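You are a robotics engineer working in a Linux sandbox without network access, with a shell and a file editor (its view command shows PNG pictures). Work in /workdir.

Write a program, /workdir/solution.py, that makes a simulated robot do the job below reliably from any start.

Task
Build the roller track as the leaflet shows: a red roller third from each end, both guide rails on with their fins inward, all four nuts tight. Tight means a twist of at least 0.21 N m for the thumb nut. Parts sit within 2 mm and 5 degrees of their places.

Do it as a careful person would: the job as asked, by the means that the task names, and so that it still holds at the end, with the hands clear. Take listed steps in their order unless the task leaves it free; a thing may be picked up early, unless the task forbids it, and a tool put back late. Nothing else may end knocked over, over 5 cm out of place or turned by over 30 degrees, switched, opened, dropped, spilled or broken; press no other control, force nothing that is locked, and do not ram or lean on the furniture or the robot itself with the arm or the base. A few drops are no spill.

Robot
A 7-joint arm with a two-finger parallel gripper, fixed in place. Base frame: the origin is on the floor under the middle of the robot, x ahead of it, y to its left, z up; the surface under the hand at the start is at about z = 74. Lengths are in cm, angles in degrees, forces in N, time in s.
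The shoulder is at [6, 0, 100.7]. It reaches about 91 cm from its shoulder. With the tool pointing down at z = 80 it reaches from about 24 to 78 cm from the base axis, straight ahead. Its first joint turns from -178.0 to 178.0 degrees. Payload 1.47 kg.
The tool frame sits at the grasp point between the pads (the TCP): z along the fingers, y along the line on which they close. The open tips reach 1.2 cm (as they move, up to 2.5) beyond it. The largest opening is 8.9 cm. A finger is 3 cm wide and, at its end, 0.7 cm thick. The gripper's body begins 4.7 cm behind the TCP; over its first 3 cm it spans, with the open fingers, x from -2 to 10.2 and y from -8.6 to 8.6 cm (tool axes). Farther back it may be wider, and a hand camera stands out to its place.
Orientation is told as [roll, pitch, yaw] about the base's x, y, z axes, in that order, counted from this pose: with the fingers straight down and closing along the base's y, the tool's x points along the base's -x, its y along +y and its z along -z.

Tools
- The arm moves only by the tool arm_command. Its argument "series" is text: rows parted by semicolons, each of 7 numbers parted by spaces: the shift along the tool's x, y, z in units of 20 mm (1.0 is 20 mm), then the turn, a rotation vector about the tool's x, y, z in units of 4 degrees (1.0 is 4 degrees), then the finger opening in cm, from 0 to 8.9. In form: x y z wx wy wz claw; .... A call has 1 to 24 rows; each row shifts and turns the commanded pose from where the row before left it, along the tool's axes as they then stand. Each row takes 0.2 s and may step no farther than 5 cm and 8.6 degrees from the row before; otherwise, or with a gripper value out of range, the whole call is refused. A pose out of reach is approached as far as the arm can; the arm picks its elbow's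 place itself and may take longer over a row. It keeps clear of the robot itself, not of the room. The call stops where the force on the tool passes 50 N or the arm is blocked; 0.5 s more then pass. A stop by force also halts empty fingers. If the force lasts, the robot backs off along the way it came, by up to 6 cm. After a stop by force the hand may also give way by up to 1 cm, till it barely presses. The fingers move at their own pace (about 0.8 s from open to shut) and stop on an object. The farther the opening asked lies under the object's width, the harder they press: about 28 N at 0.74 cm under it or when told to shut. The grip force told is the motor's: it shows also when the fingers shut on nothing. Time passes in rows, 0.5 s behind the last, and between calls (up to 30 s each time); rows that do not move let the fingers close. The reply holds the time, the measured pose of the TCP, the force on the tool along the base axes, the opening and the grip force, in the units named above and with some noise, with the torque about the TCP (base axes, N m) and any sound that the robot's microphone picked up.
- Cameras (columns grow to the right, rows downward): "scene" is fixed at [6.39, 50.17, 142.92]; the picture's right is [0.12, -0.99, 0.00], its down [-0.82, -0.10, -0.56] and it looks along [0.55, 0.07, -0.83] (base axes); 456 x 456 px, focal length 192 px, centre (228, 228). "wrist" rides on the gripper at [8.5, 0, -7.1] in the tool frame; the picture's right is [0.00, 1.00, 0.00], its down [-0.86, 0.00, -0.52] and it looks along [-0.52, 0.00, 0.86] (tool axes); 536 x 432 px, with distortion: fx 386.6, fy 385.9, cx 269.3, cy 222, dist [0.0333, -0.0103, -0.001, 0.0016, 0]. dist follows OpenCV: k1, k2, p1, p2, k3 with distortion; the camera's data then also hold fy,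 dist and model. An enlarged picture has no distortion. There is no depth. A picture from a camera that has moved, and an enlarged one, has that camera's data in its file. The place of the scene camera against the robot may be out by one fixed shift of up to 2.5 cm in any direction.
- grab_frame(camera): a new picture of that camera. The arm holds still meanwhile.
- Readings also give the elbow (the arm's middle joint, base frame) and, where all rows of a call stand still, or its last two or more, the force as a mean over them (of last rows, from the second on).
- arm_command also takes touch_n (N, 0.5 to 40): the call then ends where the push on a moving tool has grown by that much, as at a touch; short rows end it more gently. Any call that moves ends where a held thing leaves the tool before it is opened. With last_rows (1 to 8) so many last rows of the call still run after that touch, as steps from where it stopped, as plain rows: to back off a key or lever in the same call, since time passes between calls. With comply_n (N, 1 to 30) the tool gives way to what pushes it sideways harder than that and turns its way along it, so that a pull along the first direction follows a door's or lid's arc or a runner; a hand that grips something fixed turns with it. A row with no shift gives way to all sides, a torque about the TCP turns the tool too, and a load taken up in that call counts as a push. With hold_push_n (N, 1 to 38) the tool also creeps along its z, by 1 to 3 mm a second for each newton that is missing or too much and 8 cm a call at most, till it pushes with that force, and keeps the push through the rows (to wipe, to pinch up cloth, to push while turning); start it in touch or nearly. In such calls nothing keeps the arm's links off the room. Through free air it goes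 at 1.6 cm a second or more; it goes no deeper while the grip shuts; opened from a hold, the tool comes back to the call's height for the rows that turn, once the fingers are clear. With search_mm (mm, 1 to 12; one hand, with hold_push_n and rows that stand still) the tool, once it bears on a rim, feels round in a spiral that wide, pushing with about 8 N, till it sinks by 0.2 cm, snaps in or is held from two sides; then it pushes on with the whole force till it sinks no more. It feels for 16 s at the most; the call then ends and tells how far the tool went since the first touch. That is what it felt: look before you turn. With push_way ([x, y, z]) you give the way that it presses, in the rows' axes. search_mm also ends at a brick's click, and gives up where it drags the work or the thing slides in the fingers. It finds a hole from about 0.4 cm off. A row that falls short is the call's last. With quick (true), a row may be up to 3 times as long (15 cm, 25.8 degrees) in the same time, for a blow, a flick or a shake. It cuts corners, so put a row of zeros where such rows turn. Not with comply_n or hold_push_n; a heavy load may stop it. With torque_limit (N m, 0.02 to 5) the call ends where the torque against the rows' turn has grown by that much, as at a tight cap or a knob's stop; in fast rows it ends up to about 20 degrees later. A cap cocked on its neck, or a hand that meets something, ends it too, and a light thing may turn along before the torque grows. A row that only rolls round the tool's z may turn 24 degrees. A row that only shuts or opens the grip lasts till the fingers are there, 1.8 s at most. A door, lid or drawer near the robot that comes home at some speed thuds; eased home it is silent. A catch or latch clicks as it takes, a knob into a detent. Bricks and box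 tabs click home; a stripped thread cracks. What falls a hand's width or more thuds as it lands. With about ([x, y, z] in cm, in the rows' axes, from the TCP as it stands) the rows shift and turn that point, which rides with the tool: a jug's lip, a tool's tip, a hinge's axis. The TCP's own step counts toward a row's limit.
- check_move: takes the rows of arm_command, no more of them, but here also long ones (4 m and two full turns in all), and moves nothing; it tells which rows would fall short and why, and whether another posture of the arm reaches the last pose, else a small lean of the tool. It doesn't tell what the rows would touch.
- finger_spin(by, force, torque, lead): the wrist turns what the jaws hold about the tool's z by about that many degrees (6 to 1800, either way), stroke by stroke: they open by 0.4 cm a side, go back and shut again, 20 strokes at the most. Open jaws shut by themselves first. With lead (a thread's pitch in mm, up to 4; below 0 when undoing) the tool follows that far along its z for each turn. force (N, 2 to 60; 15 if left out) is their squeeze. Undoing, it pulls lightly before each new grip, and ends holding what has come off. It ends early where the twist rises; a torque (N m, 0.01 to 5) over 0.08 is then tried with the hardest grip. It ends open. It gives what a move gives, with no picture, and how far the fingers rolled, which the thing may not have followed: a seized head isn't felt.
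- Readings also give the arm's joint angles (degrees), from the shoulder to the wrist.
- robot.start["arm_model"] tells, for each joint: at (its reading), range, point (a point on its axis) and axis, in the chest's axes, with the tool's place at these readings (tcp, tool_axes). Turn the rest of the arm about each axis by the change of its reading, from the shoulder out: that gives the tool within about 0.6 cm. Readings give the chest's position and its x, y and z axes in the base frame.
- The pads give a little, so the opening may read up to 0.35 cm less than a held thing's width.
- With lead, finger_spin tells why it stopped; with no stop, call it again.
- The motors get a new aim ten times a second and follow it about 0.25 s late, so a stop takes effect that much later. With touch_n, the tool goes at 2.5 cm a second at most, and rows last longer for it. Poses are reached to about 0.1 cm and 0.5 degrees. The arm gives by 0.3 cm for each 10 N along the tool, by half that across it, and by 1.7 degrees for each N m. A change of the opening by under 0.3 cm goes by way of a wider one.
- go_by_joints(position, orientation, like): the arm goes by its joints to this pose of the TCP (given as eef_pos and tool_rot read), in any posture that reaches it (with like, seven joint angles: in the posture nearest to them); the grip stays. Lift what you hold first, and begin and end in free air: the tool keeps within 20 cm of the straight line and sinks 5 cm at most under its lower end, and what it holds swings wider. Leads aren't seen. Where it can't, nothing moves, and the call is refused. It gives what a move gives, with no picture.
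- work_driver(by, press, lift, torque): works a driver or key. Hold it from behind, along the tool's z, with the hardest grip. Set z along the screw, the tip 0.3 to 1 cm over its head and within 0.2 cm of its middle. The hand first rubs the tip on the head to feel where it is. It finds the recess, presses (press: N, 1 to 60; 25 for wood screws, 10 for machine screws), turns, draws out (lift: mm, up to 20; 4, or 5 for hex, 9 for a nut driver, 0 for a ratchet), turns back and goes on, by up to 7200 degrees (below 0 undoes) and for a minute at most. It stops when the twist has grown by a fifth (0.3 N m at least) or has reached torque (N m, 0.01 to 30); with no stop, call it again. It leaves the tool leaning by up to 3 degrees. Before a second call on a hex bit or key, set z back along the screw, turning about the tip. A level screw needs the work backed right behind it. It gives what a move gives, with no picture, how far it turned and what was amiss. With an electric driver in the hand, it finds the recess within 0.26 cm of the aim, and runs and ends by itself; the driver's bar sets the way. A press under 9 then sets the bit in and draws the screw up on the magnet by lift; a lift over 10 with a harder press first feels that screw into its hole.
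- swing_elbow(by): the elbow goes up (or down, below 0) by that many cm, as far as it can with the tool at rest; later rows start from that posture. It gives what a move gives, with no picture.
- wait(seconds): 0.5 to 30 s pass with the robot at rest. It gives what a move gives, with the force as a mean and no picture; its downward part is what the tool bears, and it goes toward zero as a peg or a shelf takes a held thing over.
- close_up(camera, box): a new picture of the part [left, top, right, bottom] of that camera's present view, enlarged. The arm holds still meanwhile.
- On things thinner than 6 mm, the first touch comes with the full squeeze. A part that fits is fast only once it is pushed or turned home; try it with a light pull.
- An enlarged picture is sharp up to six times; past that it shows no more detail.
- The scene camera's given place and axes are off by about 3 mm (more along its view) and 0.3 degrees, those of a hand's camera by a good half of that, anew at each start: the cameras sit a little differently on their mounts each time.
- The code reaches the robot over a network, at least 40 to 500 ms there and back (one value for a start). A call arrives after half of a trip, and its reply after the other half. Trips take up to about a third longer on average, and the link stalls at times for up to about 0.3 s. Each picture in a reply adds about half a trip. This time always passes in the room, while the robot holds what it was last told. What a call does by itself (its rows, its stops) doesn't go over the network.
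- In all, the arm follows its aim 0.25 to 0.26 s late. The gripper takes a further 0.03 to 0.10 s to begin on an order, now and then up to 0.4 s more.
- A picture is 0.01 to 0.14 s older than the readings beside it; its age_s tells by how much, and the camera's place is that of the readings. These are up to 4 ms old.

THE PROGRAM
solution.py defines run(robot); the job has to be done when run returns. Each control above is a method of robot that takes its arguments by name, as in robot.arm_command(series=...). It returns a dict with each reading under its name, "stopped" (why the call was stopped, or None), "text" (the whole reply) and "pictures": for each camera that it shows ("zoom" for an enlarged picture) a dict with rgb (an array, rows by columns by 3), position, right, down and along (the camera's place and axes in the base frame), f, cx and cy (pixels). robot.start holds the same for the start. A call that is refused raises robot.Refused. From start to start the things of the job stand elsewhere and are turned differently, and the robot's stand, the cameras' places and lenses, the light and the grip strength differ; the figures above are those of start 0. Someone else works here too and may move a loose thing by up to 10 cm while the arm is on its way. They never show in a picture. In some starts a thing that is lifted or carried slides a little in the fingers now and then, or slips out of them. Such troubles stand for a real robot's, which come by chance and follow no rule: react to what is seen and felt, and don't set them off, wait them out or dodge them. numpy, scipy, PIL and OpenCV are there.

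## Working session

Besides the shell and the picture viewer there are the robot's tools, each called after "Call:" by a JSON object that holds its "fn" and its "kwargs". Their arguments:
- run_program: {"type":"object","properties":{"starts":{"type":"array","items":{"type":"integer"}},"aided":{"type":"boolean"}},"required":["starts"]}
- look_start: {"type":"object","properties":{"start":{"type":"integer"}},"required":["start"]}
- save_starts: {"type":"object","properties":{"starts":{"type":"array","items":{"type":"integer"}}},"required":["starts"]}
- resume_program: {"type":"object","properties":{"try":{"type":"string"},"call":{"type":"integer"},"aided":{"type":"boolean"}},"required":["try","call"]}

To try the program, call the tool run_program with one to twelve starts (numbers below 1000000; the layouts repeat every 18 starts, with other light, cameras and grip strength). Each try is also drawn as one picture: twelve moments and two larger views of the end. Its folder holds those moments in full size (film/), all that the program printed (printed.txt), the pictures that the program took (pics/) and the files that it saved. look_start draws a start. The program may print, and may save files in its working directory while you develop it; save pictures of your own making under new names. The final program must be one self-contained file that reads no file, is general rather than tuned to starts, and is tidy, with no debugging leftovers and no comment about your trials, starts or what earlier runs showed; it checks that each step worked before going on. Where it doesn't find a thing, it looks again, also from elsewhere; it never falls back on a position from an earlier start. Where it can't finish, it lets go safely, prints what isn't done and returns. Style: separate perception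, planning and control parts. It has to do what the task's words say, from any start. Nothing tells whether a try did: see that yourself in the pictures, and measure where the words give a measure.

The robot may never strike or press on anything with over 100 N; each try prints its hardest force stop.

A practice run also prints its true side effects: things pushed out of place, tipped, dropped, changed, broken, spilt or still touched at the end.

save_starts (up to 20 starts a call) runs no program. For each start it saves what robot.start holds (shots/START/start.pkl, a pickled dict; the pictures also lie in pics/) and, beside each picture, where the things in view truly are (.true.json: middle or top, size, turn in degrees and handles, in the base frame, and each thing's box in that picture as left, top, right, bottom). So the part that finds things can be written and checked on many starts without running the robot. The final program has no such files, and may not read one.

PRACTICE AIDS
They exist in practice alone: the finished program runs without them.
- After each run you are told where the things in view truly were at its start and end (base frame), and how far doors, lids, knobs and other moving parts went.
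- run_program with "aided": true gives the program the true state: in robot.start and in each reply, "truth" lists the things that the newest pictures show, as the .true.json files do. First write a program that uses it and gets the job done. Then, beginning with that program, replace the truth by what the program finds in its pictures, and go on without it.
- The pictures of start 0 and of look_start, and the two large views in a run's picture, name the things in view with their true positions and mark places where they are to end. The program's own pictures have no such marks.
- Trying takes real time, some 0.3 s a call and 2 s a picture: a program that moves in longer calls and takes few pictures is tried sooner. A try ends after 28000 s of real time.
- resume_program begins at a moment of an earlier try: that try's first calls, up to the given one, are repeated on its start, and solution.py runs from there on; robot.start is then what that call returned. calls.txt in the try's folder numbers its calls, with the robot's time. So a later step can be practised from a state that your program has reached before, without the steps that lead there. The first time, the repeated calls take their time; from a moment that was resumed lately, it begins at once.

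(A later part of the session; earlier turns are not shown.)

```bash
cd /workdir/dev; cat src/p1_base.py src/p2_percep.py
```

```text
"""Builds the roller track: red rollers, black rollers, guide rails, thumb nuts.

Lengths are in cm, angles in degrees, forces in N.  A pose is a 4 x 4 matrix.
Every part has its own axes: x along its length, z up.
"""
import re
from collections import namedtuple
from functools import lru_cache
from itertools import chain, permutations, product

import cv2
import numpy as np
from scipy import fft
from scipy.spatial.transform import Rotation

# =============================================================================
# Dimensions
# =============================================================================

BENCH_Z = 74.0                     # first guess; measured along with the frame

# Frame: origin on the bench under its middle.
FRAME_HALF_LENGTH = 15.8
FRAME_TOP = 3.6
FRAME_FLOOR = 0.4
COMB_INNER, COMB_OUTER = 5.8, 6.5
WALL_INNER, WALL_OUTER = 6.75, 8.0
SLOT_PITCH = 2.6
SLOT_X = (np.arange(10) - 4.5) * SLOT_PITCH
SLOT_HALF_MOUTH = 0.64
RED_SLOTS = (2, 7)
SEAT_Z = 2.8                       # axis of a roller that lies in its slots
STUD_X, STUD_Y, STUD_TOP = 14.5, 7.3, 5.0

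# Roller: origin in its middle.
ROLLER_RADIUS = 0.7
ROLLER_HALF_BODY = 5.65
ROLLER_HALF_LENGTH = 6.45
ROLLER_CHAMFER = 0.15
PIN_RADIUS = 0.3
REST_Z = 1.6                       # axis of a roller that lies in a rest

# Rail: origin on the underside, midway between the holes; the fin is at +y.
RAIL_HALF_LENGTH = 15.8
RAIL_BACK, RAIL_FRONT = -0.9, 1.5
RAIL_THICKNESS = 0.45
RAIL_HOLE_RADIUS = 0.36
FIN_Y, FIN_THICKNESS = 1.1, 0.7
FIN_FACES = (FIN_Y - FIN_THICKNESS / 2, FIN_Y + FIN_THICKNESS / 2)
FIN_TOP = 2.3
FIN_HALF_FOOT, FIN_HALF_TOP = 11.45, 9.9

# Thumb nut: a knurled head on a collar; origin in the middle of the collar's underside.
NUT_RADIUS = 1.4
NUT_HEIGHT = 1.4
NUT_HOLE_RADIUS = 0.34
COLLAR_RADIUS, COLLAR_HEIGHT = 0.8, 0.52
NUT_HEAD = np.array([0, 0, (COLLAR_HEIGHT + NUT_HEIGHT) / 2])
THREAD_PITCH_MM = 1.0
ON_STUD = 0.66                     # how high above its place a nut is with the stud's tip in its hole

# Leaflet: a leaning board; origin in the middle of its foot, y towards its back.
LEAFLET_HALF_WIDTH, LEAFLET_HEIGHT, LEAFLET_LEAN = 21.0, 30.0, 27.0

# Hand.
OPEN = 8.9
FINGER_HALF_WIDTH = 1.5
FINGER_THICKNESS = 0.7
TIP = 2.5                          # how far nearly shut fingers reach past the TCP
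HAND_DOWN = np.diag([-1.0, 1.0, -1.0])


# =============================================================================
# Geometry
# =============================================================================

def pose(position=(0, 0, 0), rotation=np.eye(3)):
    matrix = np.eye(4)
    matrix[:3, :3], matrix[:3, 3] = rotation, position
    return matrix


def turn(axis, degrees):
    return Rotation.from_euler(axis, degrees, degrees=True).as_matrix()


def flat_pose(x, y, z, yaw):
    return pose((x, y, z), turn("z", yaw))


def small_pose(vector):
    """The pose of a shift (three numbers) and a rotation vector (three more)."""
    return pose(vector[:3], Rotation.from_rotvec(vector[3:], degrees=True).as_matrix())


def shifted(matrix, shift):
    """The pose moved along the base's axes."""
    return pose(shift) @ matrix


def raised(matrix, height):
    return shifted(matrix, (0, 0, height))


def swung(matrix, degrees):
    """The pose turned round the upright through its origin."""
    return pose(matrix[:3, 3], turn("z", degrees) @ matrix[:3, :3])


def apply(matrix, points):
    return np.asarray(points, float) @ matrix[:3, :3].T + matrix[:3, 3]


def inverse(matrix):
    return pose(-matrix[:3, :3].T @ matrix[:3, 3], matrix[:3, :3].T)


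def rotation_vector(rotation):
    return Rotation.from_matrix(rotation).as_rotvec(degrees=True)


def between(a, b, share):
    """The pose that lies that share of the way from a to b."""
    spin = share * rotation_vector(a[:3, :3].T @ b[:3, :3])
    return shifted(a @ small_pose(np.r_[0, 0, 0, spin]), share * (b[:3, 3] - a[:3, 3]))


def heading(vector):
    return np.degrees(np.arctan2(vector[1], vector[0]))


def wrap(degrees, period=360.0):
    return (degrees + period / 2) % period - period / 2


def spacing(a, b):
    """The level distance between two poses."""
    return np.linalg.norm(a[:2, 3] - b[:2, 3])


def span(half):
    return -half, half


def box(xs, ys, zs):
    return np.array([(x, y, z) for x in xs for y in ys for z in zs], float)


def ring(radius, count=48):
    angles = np.arange(count) * 2 * np.pi / count
    return radius * np.c_[np.cos(angles), np.sin(angles)]


def turned(profile, axis):
    """Points on a solid of revolution, given (place along the axis, radius) pairs."""
    return np.vstack([np.insert(ring(radius, 32), axis, place, axis=1) for place, radius in profile])


def tilt(matrix):
    """How far the pose's z axis is from upright."""
    return np.degrees(np.arccos(np.clip(matrix[2, 2], -1, 1)))


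class Block:
    """A placed box, grown all round by `rounding`."""

    def __init__(self, placement, xs, ys, zs, rounding=0.0):
        self.low, self.high = np.sort([xs, ys, zs], axis=1).T
        self.local, self.rounding = inverse(placement), rounding
        self.heights = apply(placement, box(xs, ys, zs))[:, 2]

    def distance(self, points):
        local = apply(self.local, points)
        beyond = np.maximum(self.low - local, local - self.high)
        return np.linalg.norm(np.maximum(beyond, 0), axis=-1) + np.minimum(beyond.max(axis=-1), 0) - self.rounding

    def top_near(self, points, margin):
        """The block's top for points that lie within the margin of it as seen from above, and 0 for the rest."""
        levels = np.linspace(self.heights.min(), self.heights.max(), 3)
        near = np.min([self.distance(points * (1, 1, 0) + (0, 0, z)) for z in levels], axis=0) < margin
        return near * (self.heights.max() + self.rounding)

    def hides(self, points, eye):
        local = apply(self.local, points)
        way = apply(self.local, eye) - local + 1e-9
        first, last = (self.low - local) / way, (self.high - local) / way
        return np.minimum(first, last).max(axis=-1).clip(0.005) < np.maximum(first, last).min(axis=-1).clip(None, 1)


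PADS = pose((0, 0, TIP - 0.6))      # where the fingers bear on what they hold, in the tool's axes


def tip_reach(gap):
    """How far the fingertips reach past the TCP at this opening."""
    return np.interp(gap, [0, 3.6, 5.0, 7.0, OPEN], [TIP, TIP - 0.03, 2.3, 1.85, 1.23])


def finger_solids(gap):
    """Convex pieces that enclose both fingers, in the tool's axes."""
    tip, solids = tip_reach(gap), []
    for side in (-1, 1):
        face = side * gap / 2
        solids += [box(span(FINGER_HALF_WIDTH), (face, face + side * FINGER_THICKNESS), (tip, tip - 3.9)),
                   box((-0.9, 0.9), (face + side * 0.3, face + side * 1.4), (tip - 1.3, tip - 4.5)),
                   box((-1.2, 1.2), (face + side * 0.3, face + side * 2.0), (tip - 3.4, tip - 5.5))]
    return solids


# =============================================================================
# Perception
# =============================================================================

def camera_pose(picture):
    left, _, right = np.linalg.svd(np.array([picture["right"], picture["down"], picture["along"]], float).T)
    return pose(picture["position"], left @ right)


class View:
    """A picture of the hand camera, with the camera's pose and the hand's state."""

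    def __init__(self, picture, camera, tool, gap):
        self.rgb = picture["rgb"].astype(np.float32)
        self.height, self.width = self.rgb.shape[:2]
        self.focal = np.array([picture["f"], picture.get("fy", picture["f"])], float)
        self.centre = np.array([picture["cx"], picture["cy"]], float)
        self.distortion = np.array(picture.get("dist", np.zeros(5)), float)
        self.camera, self.tool = camera, tool
        self.screens = []
        self.fingers = self.mask([apply(tool, solid) for solid in finger_solids(gap)], 4)
        self.light = np.percentile(self.rgb[self.fingers == 0, 1], 70)

    def mask(self, solids, margin):
        """The pixels that these convex solids cover, and a margin round them."""
        mask = np.zeros((self.height, self.width), np.uint8)
        for solid in solids:
            cv2.fillConvexPoly(mask, cv2.convexHull(np.int32(np.round(self.project(solid)))), 1)
        return cv2.dilate(mask, np.ones((2 * margin + 1, 2 * margin + 1), np.uint8))

    def project(self, points, camera=None):
        local = apply(inverse(self.camera if camera is None else camera), points)
        depth = np.maximum(local[..., 2], 0.5)
        x, y = local[..., 0] / depth, local[..., 1] / depth
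        k1, k2, p1, p2, k3 = self.distortion
        r2 = np.minimum(x * x + y * y, 2.0)
        gain = 1 + r2 * (k1 + r2 * (k2 + r2 * k3))
        bent = np.stack([x * gain + 2 * p1 * x * y + p2 * (r2 + 2 * x * x),
                         y * gain + 2 * p2 * x * y + p1 * (r2 + 2 * y * y)], axis=-1)
        return bent * self.focal + self.centre

    def sample(self, image, pixels):
        """The image's values at a two-dimensional array of pixel positions."""
        return cv2.remap(image, np.float32(pixels), None, cv2.INTER_LINEAR, borderValue=0)

    def sees(self, pixels):
        pixels = np.asarray(pixels)
        u, v = np.round(pixels[..., 0]).astype(int), np.round(pixels[..., 1]).astype(int)
        inside = (u >= 1) & (u < self.width - 1) & (v >= 1) & (v < self.height - 1)
        return inside & (self.fingers[np.where(inside, v, 0), np.where(inside, u, 0)] == 0)

    def shows(self, points):
        """Which points are in the picture, with neither a finger nor one of the screens in front."""
        shown = self.sees(self.project(points))
        for screen in self.screens:
            shown &= ~screen.hides(points, self.camera[:3, 3])
        return shown

    def values(self, image, points):
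        return self.sample(image, self.project(points)[None])[0]

    def eye(self, placement):
        """Where the camera is, in the axes of a placed model."""
        return apply(inverse(placement), self.camera[:3, 3])

    def brightness(self):
        return np.log(self.rgb.mean(axis=2) + 12)

    def darkness(self):
        return self.rgb[..., 1] / -self.light

    def redness(self):
        """High on red things, also where they lie in a shadow."""
        return (0.5 * self.rgb[..., 0] - 1.5 * self.rgb[..., 1]) / self.light

    def colour(self, points):
        """Whether what is shown at these points is "red", "black" or neither."""
        points = points[self.shows(points)]
        if not len(points):
            return None
        red, green, _ = self.values(self.rgb, points).T
        if np.median((red + 12) / (green + 12)) > 1.5:
            return "red"
        return "black" if np.percentile(green, 75) < 0.6 * self.light else None

    def yellowness(self):
        return (self.rgb[..., :2].min(axis=2) - self.rgb[..., 2]) / (self.rgb.max(axis=2) + 40)

    def tint(self):
        """How much more red than green there is, in light and shadow alike."""
        smooth = np.log(cv2.GaussianBlur(self.rgb, (0, 0), 2.0) + 12)
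        return smooth[..., 0] - smooth[..., 1]

    def whiteness(self):
        """High on what is paler than the bench, and level on all else."""
        palest = np.log(self.rgb.min(axis=2) + 12)
        return np.maximum(palest, np.percentile(palest[self.fingers == 0], 40))


class Plan:
    """A level grid in the base frame, on which views are redrawn as seen from above."""

    def __init__(self, low, high, z, cell):
        self.low, self.z, self.cell = np.array(low, float), z, cell
        xs, ys = (np.arange(a, b, cell) for a, b in zip(low, high))
        self.points = np.stack([*np.meshgrid(xs, ys), np.full((len(ys), len(xs)), z)], axis=-1)

    @classmethod
    def under(cls, views, z, cell, limit=60.0):
        """The grid that covers what these views show at height z."""
        corners = []
        for view in views:
            pixels = np.array([(u, v) for u in (0, view.width) for v in (0, view.height)])
            rays = np.c_[(pixels - view.centre) / view.focal, np.ones(4)] @ view.camera[:3, :3].T
            run = (view.camera[2, 3] - z) / np.maximum(-rays[:, 2:], 0.05) * rays[:, :2]
            corners += list(view.camera[:2, 3] + np.clip(run, -limit, limit))
        return cls(np.min(corners, axis=0), np.max(corners, axis=0), z, cell)

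    def redraw(self, view, image):
        """The image on the grid, and where the view shows the grid."""
        pixels = view.project(self.points)
        return view.sample(image, pixels), view.sees(pixels)

    def place(self, column, row):
        return self.low + self.cell * np.array([column, row])


# ---- Fitting models to edges -------------------------------------------------

Edges = namedtuple("Edges", "points tangents inward")
Edges.__doc__ = "Points on a model's edges, the edges' directions, and directions towards their marked side."


class Fit(namedtuple("Fit", "values found support")):
    """Fitted values, how many edge points were found, and their share of those expected."""

    def merit(self):
        return self.support * np.sqrt(self.found)


def polygon_edges(polygons, step=0.25):
    """Edge points round level polygons whose corners run anticlockwise."""
    points, tangents = [], []
    for polygon in polygons:
        for a, b in zip(polygon, np.roll(polygon, -1, axis=0)):
            length = np.linalg.norm(b - a)
            count = max(1, round(length / step))
            shares = (np.arange(count) + 1) / (count + 1)
            points += list(a + shares[:, None] * (b - a))
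            tangents += [(b - a) / length] * count
    tangents = np.array(tangents)
    return Edges(np.array(points), tangents, np.cross((0, 0, 1), tangents))


def rectangle(x0, x1, y0, y1, z):
    (x0, x1), (y0, y1) = sorted((x0, x1)), sorted((y0, y1))
    return np.array([(x0, y0, z), (x1, y0, z), (x1, y1, z), (x0, y1, z)], float)


def find_edges(view, image, edges, placement, camera, reach, least, alike=None):
    """Searches across the projected edges for steps at which the image rises towards the marked side.

    Returns the points found, their pixels, the edges' normals there, their weights, and how many could be expected:
    those in view, but for some that border on another thing like it, as alike(points, values beside them) tells.
    """
    pixels, ahead, aside = (view.project(apply(placement, edges.points + 0.01 * way), camera)
                            for way in (0, edges.tangents, edges.inward))
    along = (ahead - pixels) / np.maximum(np.linalg.norm(ahead - pixels, axis=1, keepdims=True), 1e-9)
    normals = along[:, ::-1] * (-1, 1)
    normals *= np.sign(np.sum(normals * (aside - pixels), axis=1, keepdims=True))
    shown = view.shows(apply(placement, edges.points))
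    shown &= view.sees(pixels + 3 * normals) & view.sees(pixels - 3 * normals)
    points, pixels, along, normals = edges.points[shown], pixels[shown], along[shown], normals[shown]
    if not len(points):
        return points, pixels, normals, np.zeros(0), 0
    offsets = np.arange(-reach - 3, reach + 3.01, 0.5)
    line = pixels[:, None] + offsets[None, :, None] * normals[:, None]
    profile = np.mean([view.sample(image, line + k * along[:, None]) for k in (-1, 0, 1)], axis=0)
    taps = np.arange(-3, 3.01, 0.5)
    kernel = taps * np.exp(-taps ** 2 / 1.6)
    rise = cv2.filter2D(profile, -1, np.float32(2 * kernel / np.abs(kernel).sum())[None])
    peaks = (rise >= np.roll(rise, 1, axis=1)) & (rise > np.roll(rise, -1, axis=1))
    usable = peaks & (np.abs(offsets) <= reach) & view.sees(line - 2 * normals[:, None]) \
        & view.sees(line + 2 * normals[:, None])
    merit = np.where(usable, rise * np.exp(-(offsets / reach) ** 2), 0)
    rows, best = np.arange(len(points)), np.clip(merit.argmax(axis=1), 1, len(offsets) - 2)
    before, top, after = (rise[rows, best + k] for k in (-1, 0, 1))
    offset = offsets[best] + 0.25 * (before - after) / np.minimum(before - 2 * top + after, -1e-9)
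    found = (merit.max(axis=1) > 0) & (top > least)
    weights = np.sqrt(np.minimum(top[found] / (4 * least), 1))
    expected = len(points)
    if alike is not None:
        beside = view.sample(image, pixels[:, None] - [[2], [5], [9]] * normals[:, None])
        expected = max(np.sum(found | ~alike(points, beside)), 0.62 * expected)
    return points[found], (pixels + offset[:, None] * normals)[found], normals[found], weights, expected


def fit_edges(views, images, model, locate, spread, reaches, least, slack=1.2, alike=None):
    """Fits a model to the edges in several views.

    model(view, placement) gives the model's Edges, and locate(values, view) its placement and the camera's pose.
    The values start at zero and are expected within `spread`; `reaches` are the search widths in pixels, by round.
    An edge must rise by `least`, and counts as found within `slack` pixels.
    """
    spread = np.array(spread, float)
    values = np.zeros(len(spread))
    for reach in np.maximum(reaches, slack + 0.3):
        matches = []
        for view, image in zip(views, images):
            placement, camera = locate(values, view)
            matches.append(find_edges(view, image, model(view, placement), placement, camera, reach, least, alike))

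        def misses(trial):
            result = []
            for view, (points, pixels, normals, weights, _) in zip(views, matches):
                placement, camera = locate(trial, view)
                result.append(weights * np.sum((view.project(apply(placement, points), camera) - pixels) * normals, 1))
            return np.concatenate(result)

        scale = max(slack / 2.4, reach / 5)
        for _ in range(6):
            miss = misses(values)
            slopes = np.array([(misses(values + 1e-3 * unit) - miss) / 1e-3 for unit in np.eye(len(values))]).T
            trust = 1 / (1 + (miss / scale) ** 2) / scale ** 2
            values = values - np.linalg.solve(slopes.T @ (trust[:, None] * slopes) + np.diag(spread ** -2.0),
                                              slopes.T @ (trust * miss) + values / spread ** 2)
    found = np.sum(np.abs(misses(values)) < slack)
    return Fit(values, found, found / max(sum(match[4] for match in matches), 20))


# ---- The frame ---------------------------------------------------------------

def frame_tops():
    """The walls' and the teeth's top faces."""
    ends = np.r_[-FRAME_HALF_LENGTH, np.c_[SLOT_X - SLOT_HALF_MOUTH, SLOT_X + SLOT_HALF_MOUTH].ravel(),
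                 FRAME_HALF_LENGTH].reshape(-1, 2)
    faces = []
    for side in (-1, 1):
        faces.append(rectangle(-FRAME_HALF_LENGTH, FRAME_HALF_LENGTH, side * WALL_INNER, side * WALL_OUTER, FRAME_TOP))
        faces += [rectangle(a, b, side * COMB_INNER, side * COMB_OUTER, FRAME_TOP) for a, b in ends]
    return faces


FRAME_EDGES = polygon_edges(frame_tops())


def frame_candidates(views, count=4):
    """Poses at which the frame's outline best matches the edges seen at the height of its top."""
    plan = Plan.under(views, BENCH_Z + FRAME_TOP, 0.2)
    total, seen = 0, 0
    for view in views:
        image, shown = plan.redraw(view, view.brightness())
        shown = cv2.erode(np.uint8(shown), np.ones((5, 5), np.uint8))
        slope = cv2.Sobel(image, -1, 1, 0) + 1j * cv2.Sobel(image, -1, 0, 1)
        total, seen = total + shown * slope / (np.abs(slope) + 0.25), seen + shown
    field = fft.fft2(np.complex64(total / np.maximum(seen, 1)), [fft.next_fast_len(n + 90) for n in seen.shape])
    edges, matches = FRAME_EDGES, []
    weights = np.where(np.abs(edges.tangents[:, 1]) > 0.5, 3.0, 1.0)
    for yaw in np.arange(0, 180, 1.5):
        rotation = turn("z", yaw)
        cells = np.round(edges.points @ rotation.T / plan.cell).astype(int)
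        inward = edges.inward @ rotation.T
        pattern = np.zeros(field.shape, np.complex64)
        np.add.at(pattern, (cells[:, 1], cells[:, 0]), weights * (inward[:, 0] + 1j * inward[:, 1]))
        score = fft.ifft2(field * np.conj(fft.fft2(pattern))).real
        row, column = np.unravel_index(score.argmax(), score.shape)
        matches.append((score[row, column], flat_pose(*plan.place(column, row), BENCH_Z, yaw)))
    return [match[1] for match in sorted(matches, key=lambda match: -match[0])[:count]]


def fit_frame(views, frame, reaches, correction=np.eye(4), mount_spread=1e-4):
    """Refines the frame's pose and, with views from several sides, the correction of the camera's mount."""
    def locate(values, view):
        return frame @ flat_pose(*values[:4]), view.camera @ correction @ small_pose(values[4:])

    fit = fit_edges(views, [view.brightness() for view in views], lambda view, placement: FRAME_EDGES, locate,
                    [1, 1, 0.3, 3] + [mount_spread] * 6, reaches, 0.03)
    return locate(fit.values, views[0])[0], correction @ small_pose(fit.values[4:]), fit


def measure_frame(views, rough):
    """The frame's pose and the mount's correction that suit all the views best, with their fit.

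    The frame has many parallel edges, which a near view can mistake, so the views are taken in from the farthest on.
    """
    views = sorted(views, key=lambda view: -np.linalg.norm(view.eye(rough)))

    def refine(shift):
        frame, correction = rough, pose(shift)
        for count in range(1, len(views) + 1):
            frame, correction, _ = fit_frame(views[:count], frame, (6, 3, 1.5), correction, 0.25 if count > 1 else 1e-4)
        return fit_frame(views, frame, (2, 1.5), correction, 0.25)

    return max(map(refine, [(0, 0, 0), *box(*[(-0.3, 0.3)] * 3)]), key=lambda result: result[2].support)


def find_frame(view):
    """The frame's pose, with its y axis away from the robot, if the view shows enough of it."""
    frame, _, fit = max((fit_frame([view], guess, (4, 2, 1.5)) for guess in frame_candidates([view])),
                        key=lambda result: result[2].support)
    if fit.support < 0.8 or view.shows(apply(frame, FRAME_EDGES.points)).mean() < 0.4:
        return None
    return frame if frame[:2, 1] @ frame[:2, 3] > 0 else frame @ flat_pose(0, 0, 0, 180)
```

```bash
cd /workdir/dev; sed -n 1,340p src/p2b_parts.py
```

```text
# ---- The loose things --------------------------------------------------------

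def outline(solids, covers, view, placement):
    """The edges of the outline that placed convex solids show to a camera above them, but for what `covers` hide."""
    def flatten(points):
        rays = apply(placement, points) - view.camera[:3, 3]
        return np.float32(100 * rays[:, :2] / np.maximum(-rays[:, 2:], 0.5))

    step = 0.007 * max(view.camera[2, 3] - placement[2, 3], 8)
    hulls = [solid[cv2.convexHull(flatten(solid), returnPoints=False).ravel()] for solid in solids + covers]
    pieces = []
    for hull in hulls[:len(solids)]:
        sides = np.roll(hull, -1, axis=0) - hull
        lengths = np.linalg.norm(sides, axis=1)
        ends = np.cumsum(lengths)
        runs = np.arange(step / 2, ends[-1], step)
        index = np.searchsorted(ends, runs)
        tangents = sides[index] / lengths[index, None]
        points = hull[index] + tangents * (runs - ends[index] + lengths[index])[:, None]
        bare = np.ones(len(points), bool)
        for other in (flatten(other) for other in hulls if other is not hull):
            bare &= [cv2.pointPolygonTest(other, tuple(map(float, spot)), True) < 0.02 for spot in flatten(points)]
        pieces.append((points[bare], tangents[bare], hull.mean(axis=0) - points[bare]))
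    return Edges(*map(np.vstack, zip(*pieces)))


class Kind:
    """What a kind of thing looks like.

    `image` is high on it, by `contrast` at least.  The search looks for a rectangle of `half_size` round `centre`,
    with the thing's origin `rest_z` above the bench.  `solids` give its outline, of which the share `clarity` must
    show, and `ends` are the points that tell how far it is from a place.  The fingers close on it across `width`,
    round `core`, along the axes marked in `pinched`, even if they stop `shortfall` too high; `play` is how far it
    may then be off along and about the tool's axes.  It is carried with `headroom` under it, and let go with
    `leeway` on each side.  `upsets` are the ways it may lie after a fall; on the frame it then rests at `perch_z`.
    """
    covers = upsets = []
    flanks = (-1, 1)
    turns = slides = (0,)
    rest_z, perch_z, clarity = 0.0, FRAME_TOP, 0.7
    core = (0, 0, 0)
    colour = body = alike = None

    def edges(self, view, placement):
        return outline(self.solids, self.covers, view, placement)

    def axes(self, placement):
        """The axes along and about which `spread` counts."""
        return placement

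    def centred(self, point, rotation=np.eye(3)):
        """The pose that has the thing's centre at the point."""
        return pose(point - rotation @ self.centre, rotation)

    def underside(self, placement):
        return apply(placement, np.vstack(self.solids))[:, 2].min()

    def resting(self, spot, rotation):
        """The pose that has the thing's centre over the spot, and its underside level with it."""
        placement = self.centred(spot, rotation)
        return raised(placement, spot[2] - self.underside(placement))

    def coloured(self, view, placement):
        return self.colour is None or view.colour(apply(placement, self.body)) == self.colour

    def genuine(self, view, placement):
        """Whether the details are right, where an outline has been found."""
        return True


class Roller(Kind):
    contrast = 0.14
    half_size, centre, rest_z, yaws = (ROLLER_HALF_BODY, ROLLER_RADIUS), (0, 0, 0), REST_Z, range(0, 180, 5)
    slides, spread = (0, -0.9, 0.9), (1, 1, 1.0, 0, 6, 5)
    ends = box(span(ROLLER_HALF_BODY), (0,), (0,))
    width, pinched, play = 2 * ROLLER_RADIUS, (0, 1, 1), (0.5, 0.05, 0.3, 0, 4, 0.3)
    viewing_distance, shortfall, headroom, leeway = 26, 0.45, 1.3, 0.25
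    covers = [turned([(end * ROLLER_HALF_BODY, PIN_RADIUS + 0.08), (end * ROLLER_HALF_LENGTH, PIN_RADIUS + 0.08)], 0)
              for end in (-1, 1)]
    body = box(np.linspace(-5, 5, 21), (-0.3, 0, 0.3), (0,))

    def __init__(self, colour):
        self.name, self.colour = f"{colour} roller", colour
        self.image = View.redness if colour == "red" else View.darkness
        radius = ROLLER_RADIUS - (0.022 if colour == "red" else 0.006)     # a glossy rim mirrors what lies round it
        self.solids = [turned([(end * (ROLLER_HALF_BODY - inset), radius - ROLLER_CHAMFER + inset)
                               for end in (-1, 1) for inset in (0, ROLLER_CHAMFER)], 0)]

    def genuine(self, view, placement):
        """The body must end in paler pins."""
        image, steps = self.image(view), []
        for end in (-1, 1):
            body, pin = (apply(placement, box(end * np.array(xs), (-0.15, 0, 0.15), (z,)))
                         for xs, z in (((4.6, 5.0), 0.4), ((6.0, 6.15, 6.3), 0.25)))
            if view.shows(pin).all():
                steps.append(np.median(view.values(image, body)) - np.percentile(view.values(image, pin), 30))
        return bool(steps) and min(steps) > 0.06 and max(steps) > self.contrast

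    def blocks(self, placement):
        return [Block(placement, (-5.75, 5.75), (0, 0), (0, 0), ROLLER_RADIUS)]


class Rail(Kind):
    name = "rail"
    image, contrast = staticmethod(View.yellowness), 0.16
    half_size, centre, yaws = (RAIL_HALF_LENGTH, 1.2), (0, 0.3, RAIL_THICKNESS), range(0, 360, 3)
    flanks = (-1,)
    clarity = 0.58                 # it may lie in a heap with the other one
    turns, slides = (0, 180), (0, -1.3, 1.3)
    upsets = [turn("xyz", (roll, pitch, yaw))
              for yaw in turns for roll, pitch in ((131.7, 0), (-90, 0), (0, 7), (0, -7))]
    spread = (1, 1, 1.5, 3, 3, 3)
    ends = box(span(STUD_X), (0, RAIL_FRONT), (0,))
    width, core, pinched, play = FIN_THICKNESS, (0, FIN_Y, 0), (0, 1, 0), (0.5, 0.05, 0.3, 0, 3, 0.1)
    viewing_distance, shortfall, headroom, leeway = 36, 0.5, 2.0, 0.4
    solids = [box(span(RAIL_HALF_LENGTH), (RAIL_BACK, RAIL_FRONT), (0, RAIL_THICKNESS)),
              np.vstack([box(span(half), FIN_FACES, (z,))
                         for half, z in ((FIN_HALF_FOOT, RAIL_THICKNESS), (FIN_HALF_TOP, FIN_TOP))])]

    def edges(self, view, placement):
        pieces, outward = [super().edges(view, placement)], np.c_[ring(1, 24), np.zeros(24)]
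        for x in span(STUD_X):
            rim, eye = (x, 0, 0) + RAIL_HOLE_RADIUS * outward, view.eye(placement) - (x, 0, 0)
            rim[:, 2] = np.where(eye[2] * (outward @ eye) > 0, RAIL_THICKNESS, 0)
            pieces.append((rim, np.cross((0, 0, 1), outward), outward))
        return Edges(*map(np.vstack, zip(*pieces)))

    def alike(self, points, beside):
        """Which edge points have the other rail beside them; the ends and the holes must show all the same."""
        return (beside.min(axis=1) > 2 * self.contrast) & (np.abs(points[:, 0]) < STUD_X - 0.5)

    def blocks(self, placement):
        return [Block(placement, span(RAIL_HALF_LENGTH), (RAIL_BACK, RAIL_FRONT), (0, RAIL_THICKNESS)),
                Block(placement, span(FIN_HALF_FOOT), FIN_FACES, (0, FIN_TOP))]


class FallenRail(Rail):
    """A rail that is held by its plate, as its fin cannot be reached."""
    width, core, pinched = RAIL_THICKNESS, (0, 0, RAIL_THICKNESS / 2), (0, 0, 1)
    leeway = 0.3


class Nut(Kind):
    name = "nut"
    image, contrast = staticmethod(View.darkness), 0.14
    half_size, centre, yaws = (NUT_RADIUS, NUT_RADIUS), NUT_HEAD, (0,)
    perch_z = FRAME_TOP + RAIL_THICKNESS / 2
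    spread = (1, 1, 1.0, 15, 15, 15)
    ends = box((0,), (0,), (0, NUT_HEIGHT))
    width, core, pinched, play = 2 * NUT_RADIUS, NUT_HEAD, (1, 1, 0), (0.5, 0.06, 0, 0, 0, 0)
    viewing_distance, shortfall, headroom, leeway = 24, 0.25, 0.9, 0.4
    solids = [turned([(COLLAR_HEIGHT, NUT_RADIUS - 0.05), (NUT_HEIGHT - 0.1, NUT_RADIUS - 0.03),
                      (NUT_HEIGHT, NUT_RADIUS - 0.1)], 2),
              turned([(0, COLLAR_RADIUS), (COLLAR_HEIGHT, COLLAR_RADIUS)], 2)]
    colour, body = "black", turned([(NUT_HEAD[2], 0.85)], 2)
    upsets = [turn("z", yaw) @ turn("y", 90) for yaw in range(0, 360, 45)]

    def axes(self, placement):
        return pose(apply(placement, NUT_HEAD))

    def face(self, view, placement):
        """The height of the face that looks at the camera, or None if the nut is seen from its side."""
        eye = view.eye(placement)
        return None if abs(eye[2]) < 0.55 * np.linalg.norm(eye) else NUT_HEIGHT * (eye[2] > 0)

    def edges(self, view, placement):
        pieces, face = [super().edges(view, placement)], self.face(view, placement)
        if face is not None and np.linalg.norm(view.eye(placement)) < 20:
            outward = np.c_[ring(1, 24), np.zeros(24)]
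            pieces.append(((0, 0, face) + NUT_HOLE_RADIUS * outward, np.cross((0, 0, 1), outward), -outward))
        return Edges(*map(np.vstack, zip(*pieces)))

    def hole(self, view, placement):
        """How much darker the picture is where the hole should be than round it."""
        face = self.face(view, placement)
        if face is None:
            return 0.0
        rim, middle = (view.values(view.brightness(), apply(placement, turned([(face, r) for r in radii], 2)))
                       for radii in ((0.5, 0.6), (0.1, 0.2, 0.27)))
        return rim.mean() - middle.mean()

    def genuine(self, view, placement):
        """The nut must be in full view, and a face that is near enough to tell must have a hole in it."""
        face = self.face(view, placement)
        if not view.shows(apply(placement, self.body)).all():
            return False
        if face is None or np.linalg.norm(view.eye(placement)) > 32:
            return True
        rim, middle = (view.values(view.brightness(), apply(placement, turned([(face, r) for r in radii], 2)))
                       for radii in ((0.65,), (0.1, 0.25, 0.4)))
        return np.abs(middle - np.median(rim)).max() > 0.12

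    def blocks(self, placement):
        return [Block(placement, (-0.6, 0.6), (-0.6, 0.6), (0.65, 0.65), 0.75)]


class Leaflet(Kind):
    name = "leaflet"
    image, contrast = staticmethod(View.whiteness), 0.06
    half_size, centre, yaws = (LEAFLET_HALF_WIDTH, 0.7), (0, 0.7, 0), range(0, 360, 3)
    flanks = (-1,)
    spread = (3, 1, 0, 2, 0, 3)
    leaning = pose(rotation=turn("x", -LEAFLET_LEAN))
    solids = [apply(leaning, box(span(LEAFLET_HALF_WIDTH), (0, 0.1), (0, LEAFLET_HEIGHT)))]

    def edges(self, view, placement):
        face = rectangle(-LEAFLET_HALF_WIDTH, LEAFLET_HALF_WIDTH, 0.2, LEAFLET_HEIGHT, 0)
        return Edges(*(vectors @ turn("x", 90 - LEAFLET_LEAN).T for vectors in polygon_edges([face])))

    def blocks(self, placement):
        return [Block(placement @ self.leaning, span(LEAFLET_HALF_WIDTH), (0, 1), (0, LEAFLET_HEIGHT)),
                Block(placement, span(LEAFLET_HALF_WIDTH), (6, 20), (0, 11))]


RED_ROLLER, BLACK_ROLLER = Roller("red"), Roller("black")
RAIL, FALLEN_RAIL, NUT, LEAFLET = Rail(), FallenRail(), Nut(), Leaflet()
ROLLERS = (RED_ROLLER, BLACK_ROLLER)

Part = namedtuple("Part", "kind pose sureness")
Part.__doc__ = "A part where it was last seen, with the share of its outline that showed sharply."
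Place = namedtuple("Place", "kind pose name")
Place.__doc__ = "Where a part is to go."


LEVEL = (1, 1, 0, 0, 0, 1)         # the freedom of a thing that stays level
SHADOW_WIDTH = 1.3                 # round a part that lies on the bench


def search(kind, view, bench):
    """Rough poses at which a patch of the kind's size stands out from what lies beside it."""
    plan = Plan.under([view], bench + kind.rest_z + kind.centre[2], 0.2)
    image, shown = plan.redraw(view, kind.image(view))
    image[~shown] = np.median(image[shown])
    length, width = kind.half_size
    ticks = np.arange(-int(length / plan.cell) - 8, int(length / plan.cell) + 9) * plan.cell
    grid, scores = np.stack(np.meshgrid(ticks, ticks), axis=-1), []
    for yaw in kind.yaws:
        along, across = np.moveaxis(grid @ turn("z", yaw)[:2, :2], -1, 0)
        beyond = np.maximum(np.abs(along) - length, np.abs(across) - width)
        inner, flanks = beyond < -0.15, [(beyond > 0.1) & (beyond < 0.8) & (side * across > 0) for side in kind.flanks]
        scores.append(np.min([cv2.filter2D(image, -1, np.float32(inner / inner.sum() - flank / flank.sum()))
                              for flank in flanks], axis=0))
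    scores, poses = np.array(scores) * shown, []
    while scores.max() > kind.contrast and len(poses) < 24:
        choice, row, column = np.unravel_index(scores.argmax(), scores.shape)
        poses.append(flat_pose(*plan.place(column, row), plan.z, kind.yaws[choice]))
        local = np.abs(apply(inverse(poses[-1]), plan.points))
        near = (local[..., 0] < 1.6 * length) & (local[..., 1] < width + 0.9)
        for index in np.flatnonzero(np.abs(wrap(np.subtract(kind.yaws, kind.yaws[choice]), 180)) < 200 / length):
            scores[index][near] = 0
    return poses


def fit_part(kind, views, guesses, spread=None, reaches=(12, 6, 3, 1.5), axes=None):
    """Refines the best of several guesses at a pose, which may be off by `spread` along and about `axes` or its own."""
    images = [kind.image(view) for view in views]
    spread = np.maximum(kind.spread if spread is None else spread, 1e-4)
    slack = 1.0 + 0.04 * views[-1].focal[0] / np.linalg.norm(views[-1].eye(guesses[0])[1:])

    def refine(guess):
        pivot = kind.axes(guess) if axes is None else axes
        local = inverse(pivot) @ guess

        def locate(values, view):
            return pivot @ small_pose(values) @ local, view.camera

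        fit = fit_edges(views, images, kind.edges, locate, spread, reaches, kind.contrast / 4, slack, kind.alike)
        return locate(fit.values, views[0])[0], fit

    return max(map(refine, guesses), key=lambda result: result[1].merit())


def sharpest_fit(kind, views, guesses, spread):
    """As fit_part, for a thing so small that the edges of shadows may pass for its own."""
    return max((fit_part(kind, views, [guess], spread) for guess in guesses),
               key=lambda result: result[1].merit() * (0.5 + sharpness(kind, views[-1], result[0])))


def refit(part, views, bench, guesses=()):
    """The part's pose by several views, and whether it lies plainly: level and upright, on the bench or in its rest.

    With more than two views, all the ways that it may lie are tried.
    """
    kind, guesses = part.kind, [part.pose, *guesses]
    if kind is NUT:
        return refit_nut(part, views, bench)
    placement, fit = fit_part(kind, views, guesses)
    if kind is RAIL and len(views) > 2 and fit.support < 0.95:
        placement, fit = refit_rail((placement, fit), views, bench)
    level = kind.centred(np.r_[apply(placement, kind.centre)[:2], bench + kind.rest_z + kind.centre[2]],
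                         turn("z", heading(placement[:3, 0])))
    REC.note('refit', placement[:3, 3], 'tilt', tilt(placement), 'dev', deviation(kind, level, placement), 'sup', fit.support)  #DEV
    if deviation(kind, level, placement) > 0.35 or fit.support < 0.7:
        return placement, False
    return fit_part(kind, views, [level], np.multiply(kind.spread, LEVEL), (6, 3, 1.5))[0], True


def refit_rail(first, views, bench):
    """Tries the rail rolled all the way round from a first fit; among outlines that are alike, upright is favoured."""
    middle, yaw, results = apply(first[0], RAIL.centre), heading(first[0][:3, 0]), [first]
    for swing, roll in product(RAIL.turns, range(0, 360, 30)):
        guess = RAIL.centred(middle, turn("xz", (roll, yaw + swing)))
        results.append(fit_part(RAIL, views, [guess], (2, 2, 2, 10, 8, 3), (30, 15, 6, 3, 1.5)))
    REC.note('rolls', [(round(tilt(p)), round(RAIL.underside(p) - bench, 1), round(f.support, 2), round(f.merit(), 1)) for p, f in sorted(results, key=lambda r: -r[1].merit())[:6]])  #DEV

    def merit(result):
        placement, fit = result
        return RAIL.underside(placement) > bench - 0.6, fit.merit() * max(1, 1.2 - tilt(placement) / 150)

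    return max(results, key=merit)


def refit_nut(part, views, bench):
    """Tells which way up a nut lies by its outline, its hole and its height; a slant takes more than two views."""
    middle, flat = apply(part.pose, NUT_HEAD), [np.eye(3), turn("y", 180)]
    results = [fit_part(NUT, views, [NUT.centred(middle, rotation)], (1, 1, 1, 0, 0, 0)) for rotation in flat]
    if len(views) > 2:
        results += [fit_part(NUT, views, [NUT.centred(middle, rotation)]) for rotation in flat + NUT.upsets]

    def merit(result):
        placement, fit = result
        height = NUT.underside(placement) - bench
        return (fit.support + 0.15 * np.mean([NUT.hole(view, placement) for view in views[-3:]])
                + 0.04 * (abs(height) < 0.22) + 0.03 * (tilt(placement) % 180 < 0.1) - 0.3 * max(0, -0.15 - height))

    placement, fit = max(results, key=merit)
    REC.note('refit', placement[:3, 3], 'nut', [(round(tilt(p)), round(NUT.underside(p) - bench, 2), round(f.support, 2), round(merit((p, f)), 2)) for p, f in sorted(results, key=merit)[::-1][:4]])  #DEV
    steady = 90 * round(tilt(placement) / 90)
    if abs(tilt(placement) - steady) > 12:
        return placement, False
    middle = apply(placement, NUT_HEAD)
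    rotation = turn("z", heading(placement[:3, 2]) * (steady == 90)) @ turn("y", steady)
    on_bench = abs(NUT.underside(NUT.centred(middle, rotation)) - bench) < 0.25
    level = NUT.resting(np.r_[middle[:2], bench], rotation) if on_bench else NUT.centred(middle, rotation)
    placement = fit_part(NUT, views, [level], (1, 1, not on_bench, 0, 0, 8 * (steady == 90)), (6, 3, 1.5))[0]
    return placement, on_bench and steady == 0 and fit.support > 0.8
```

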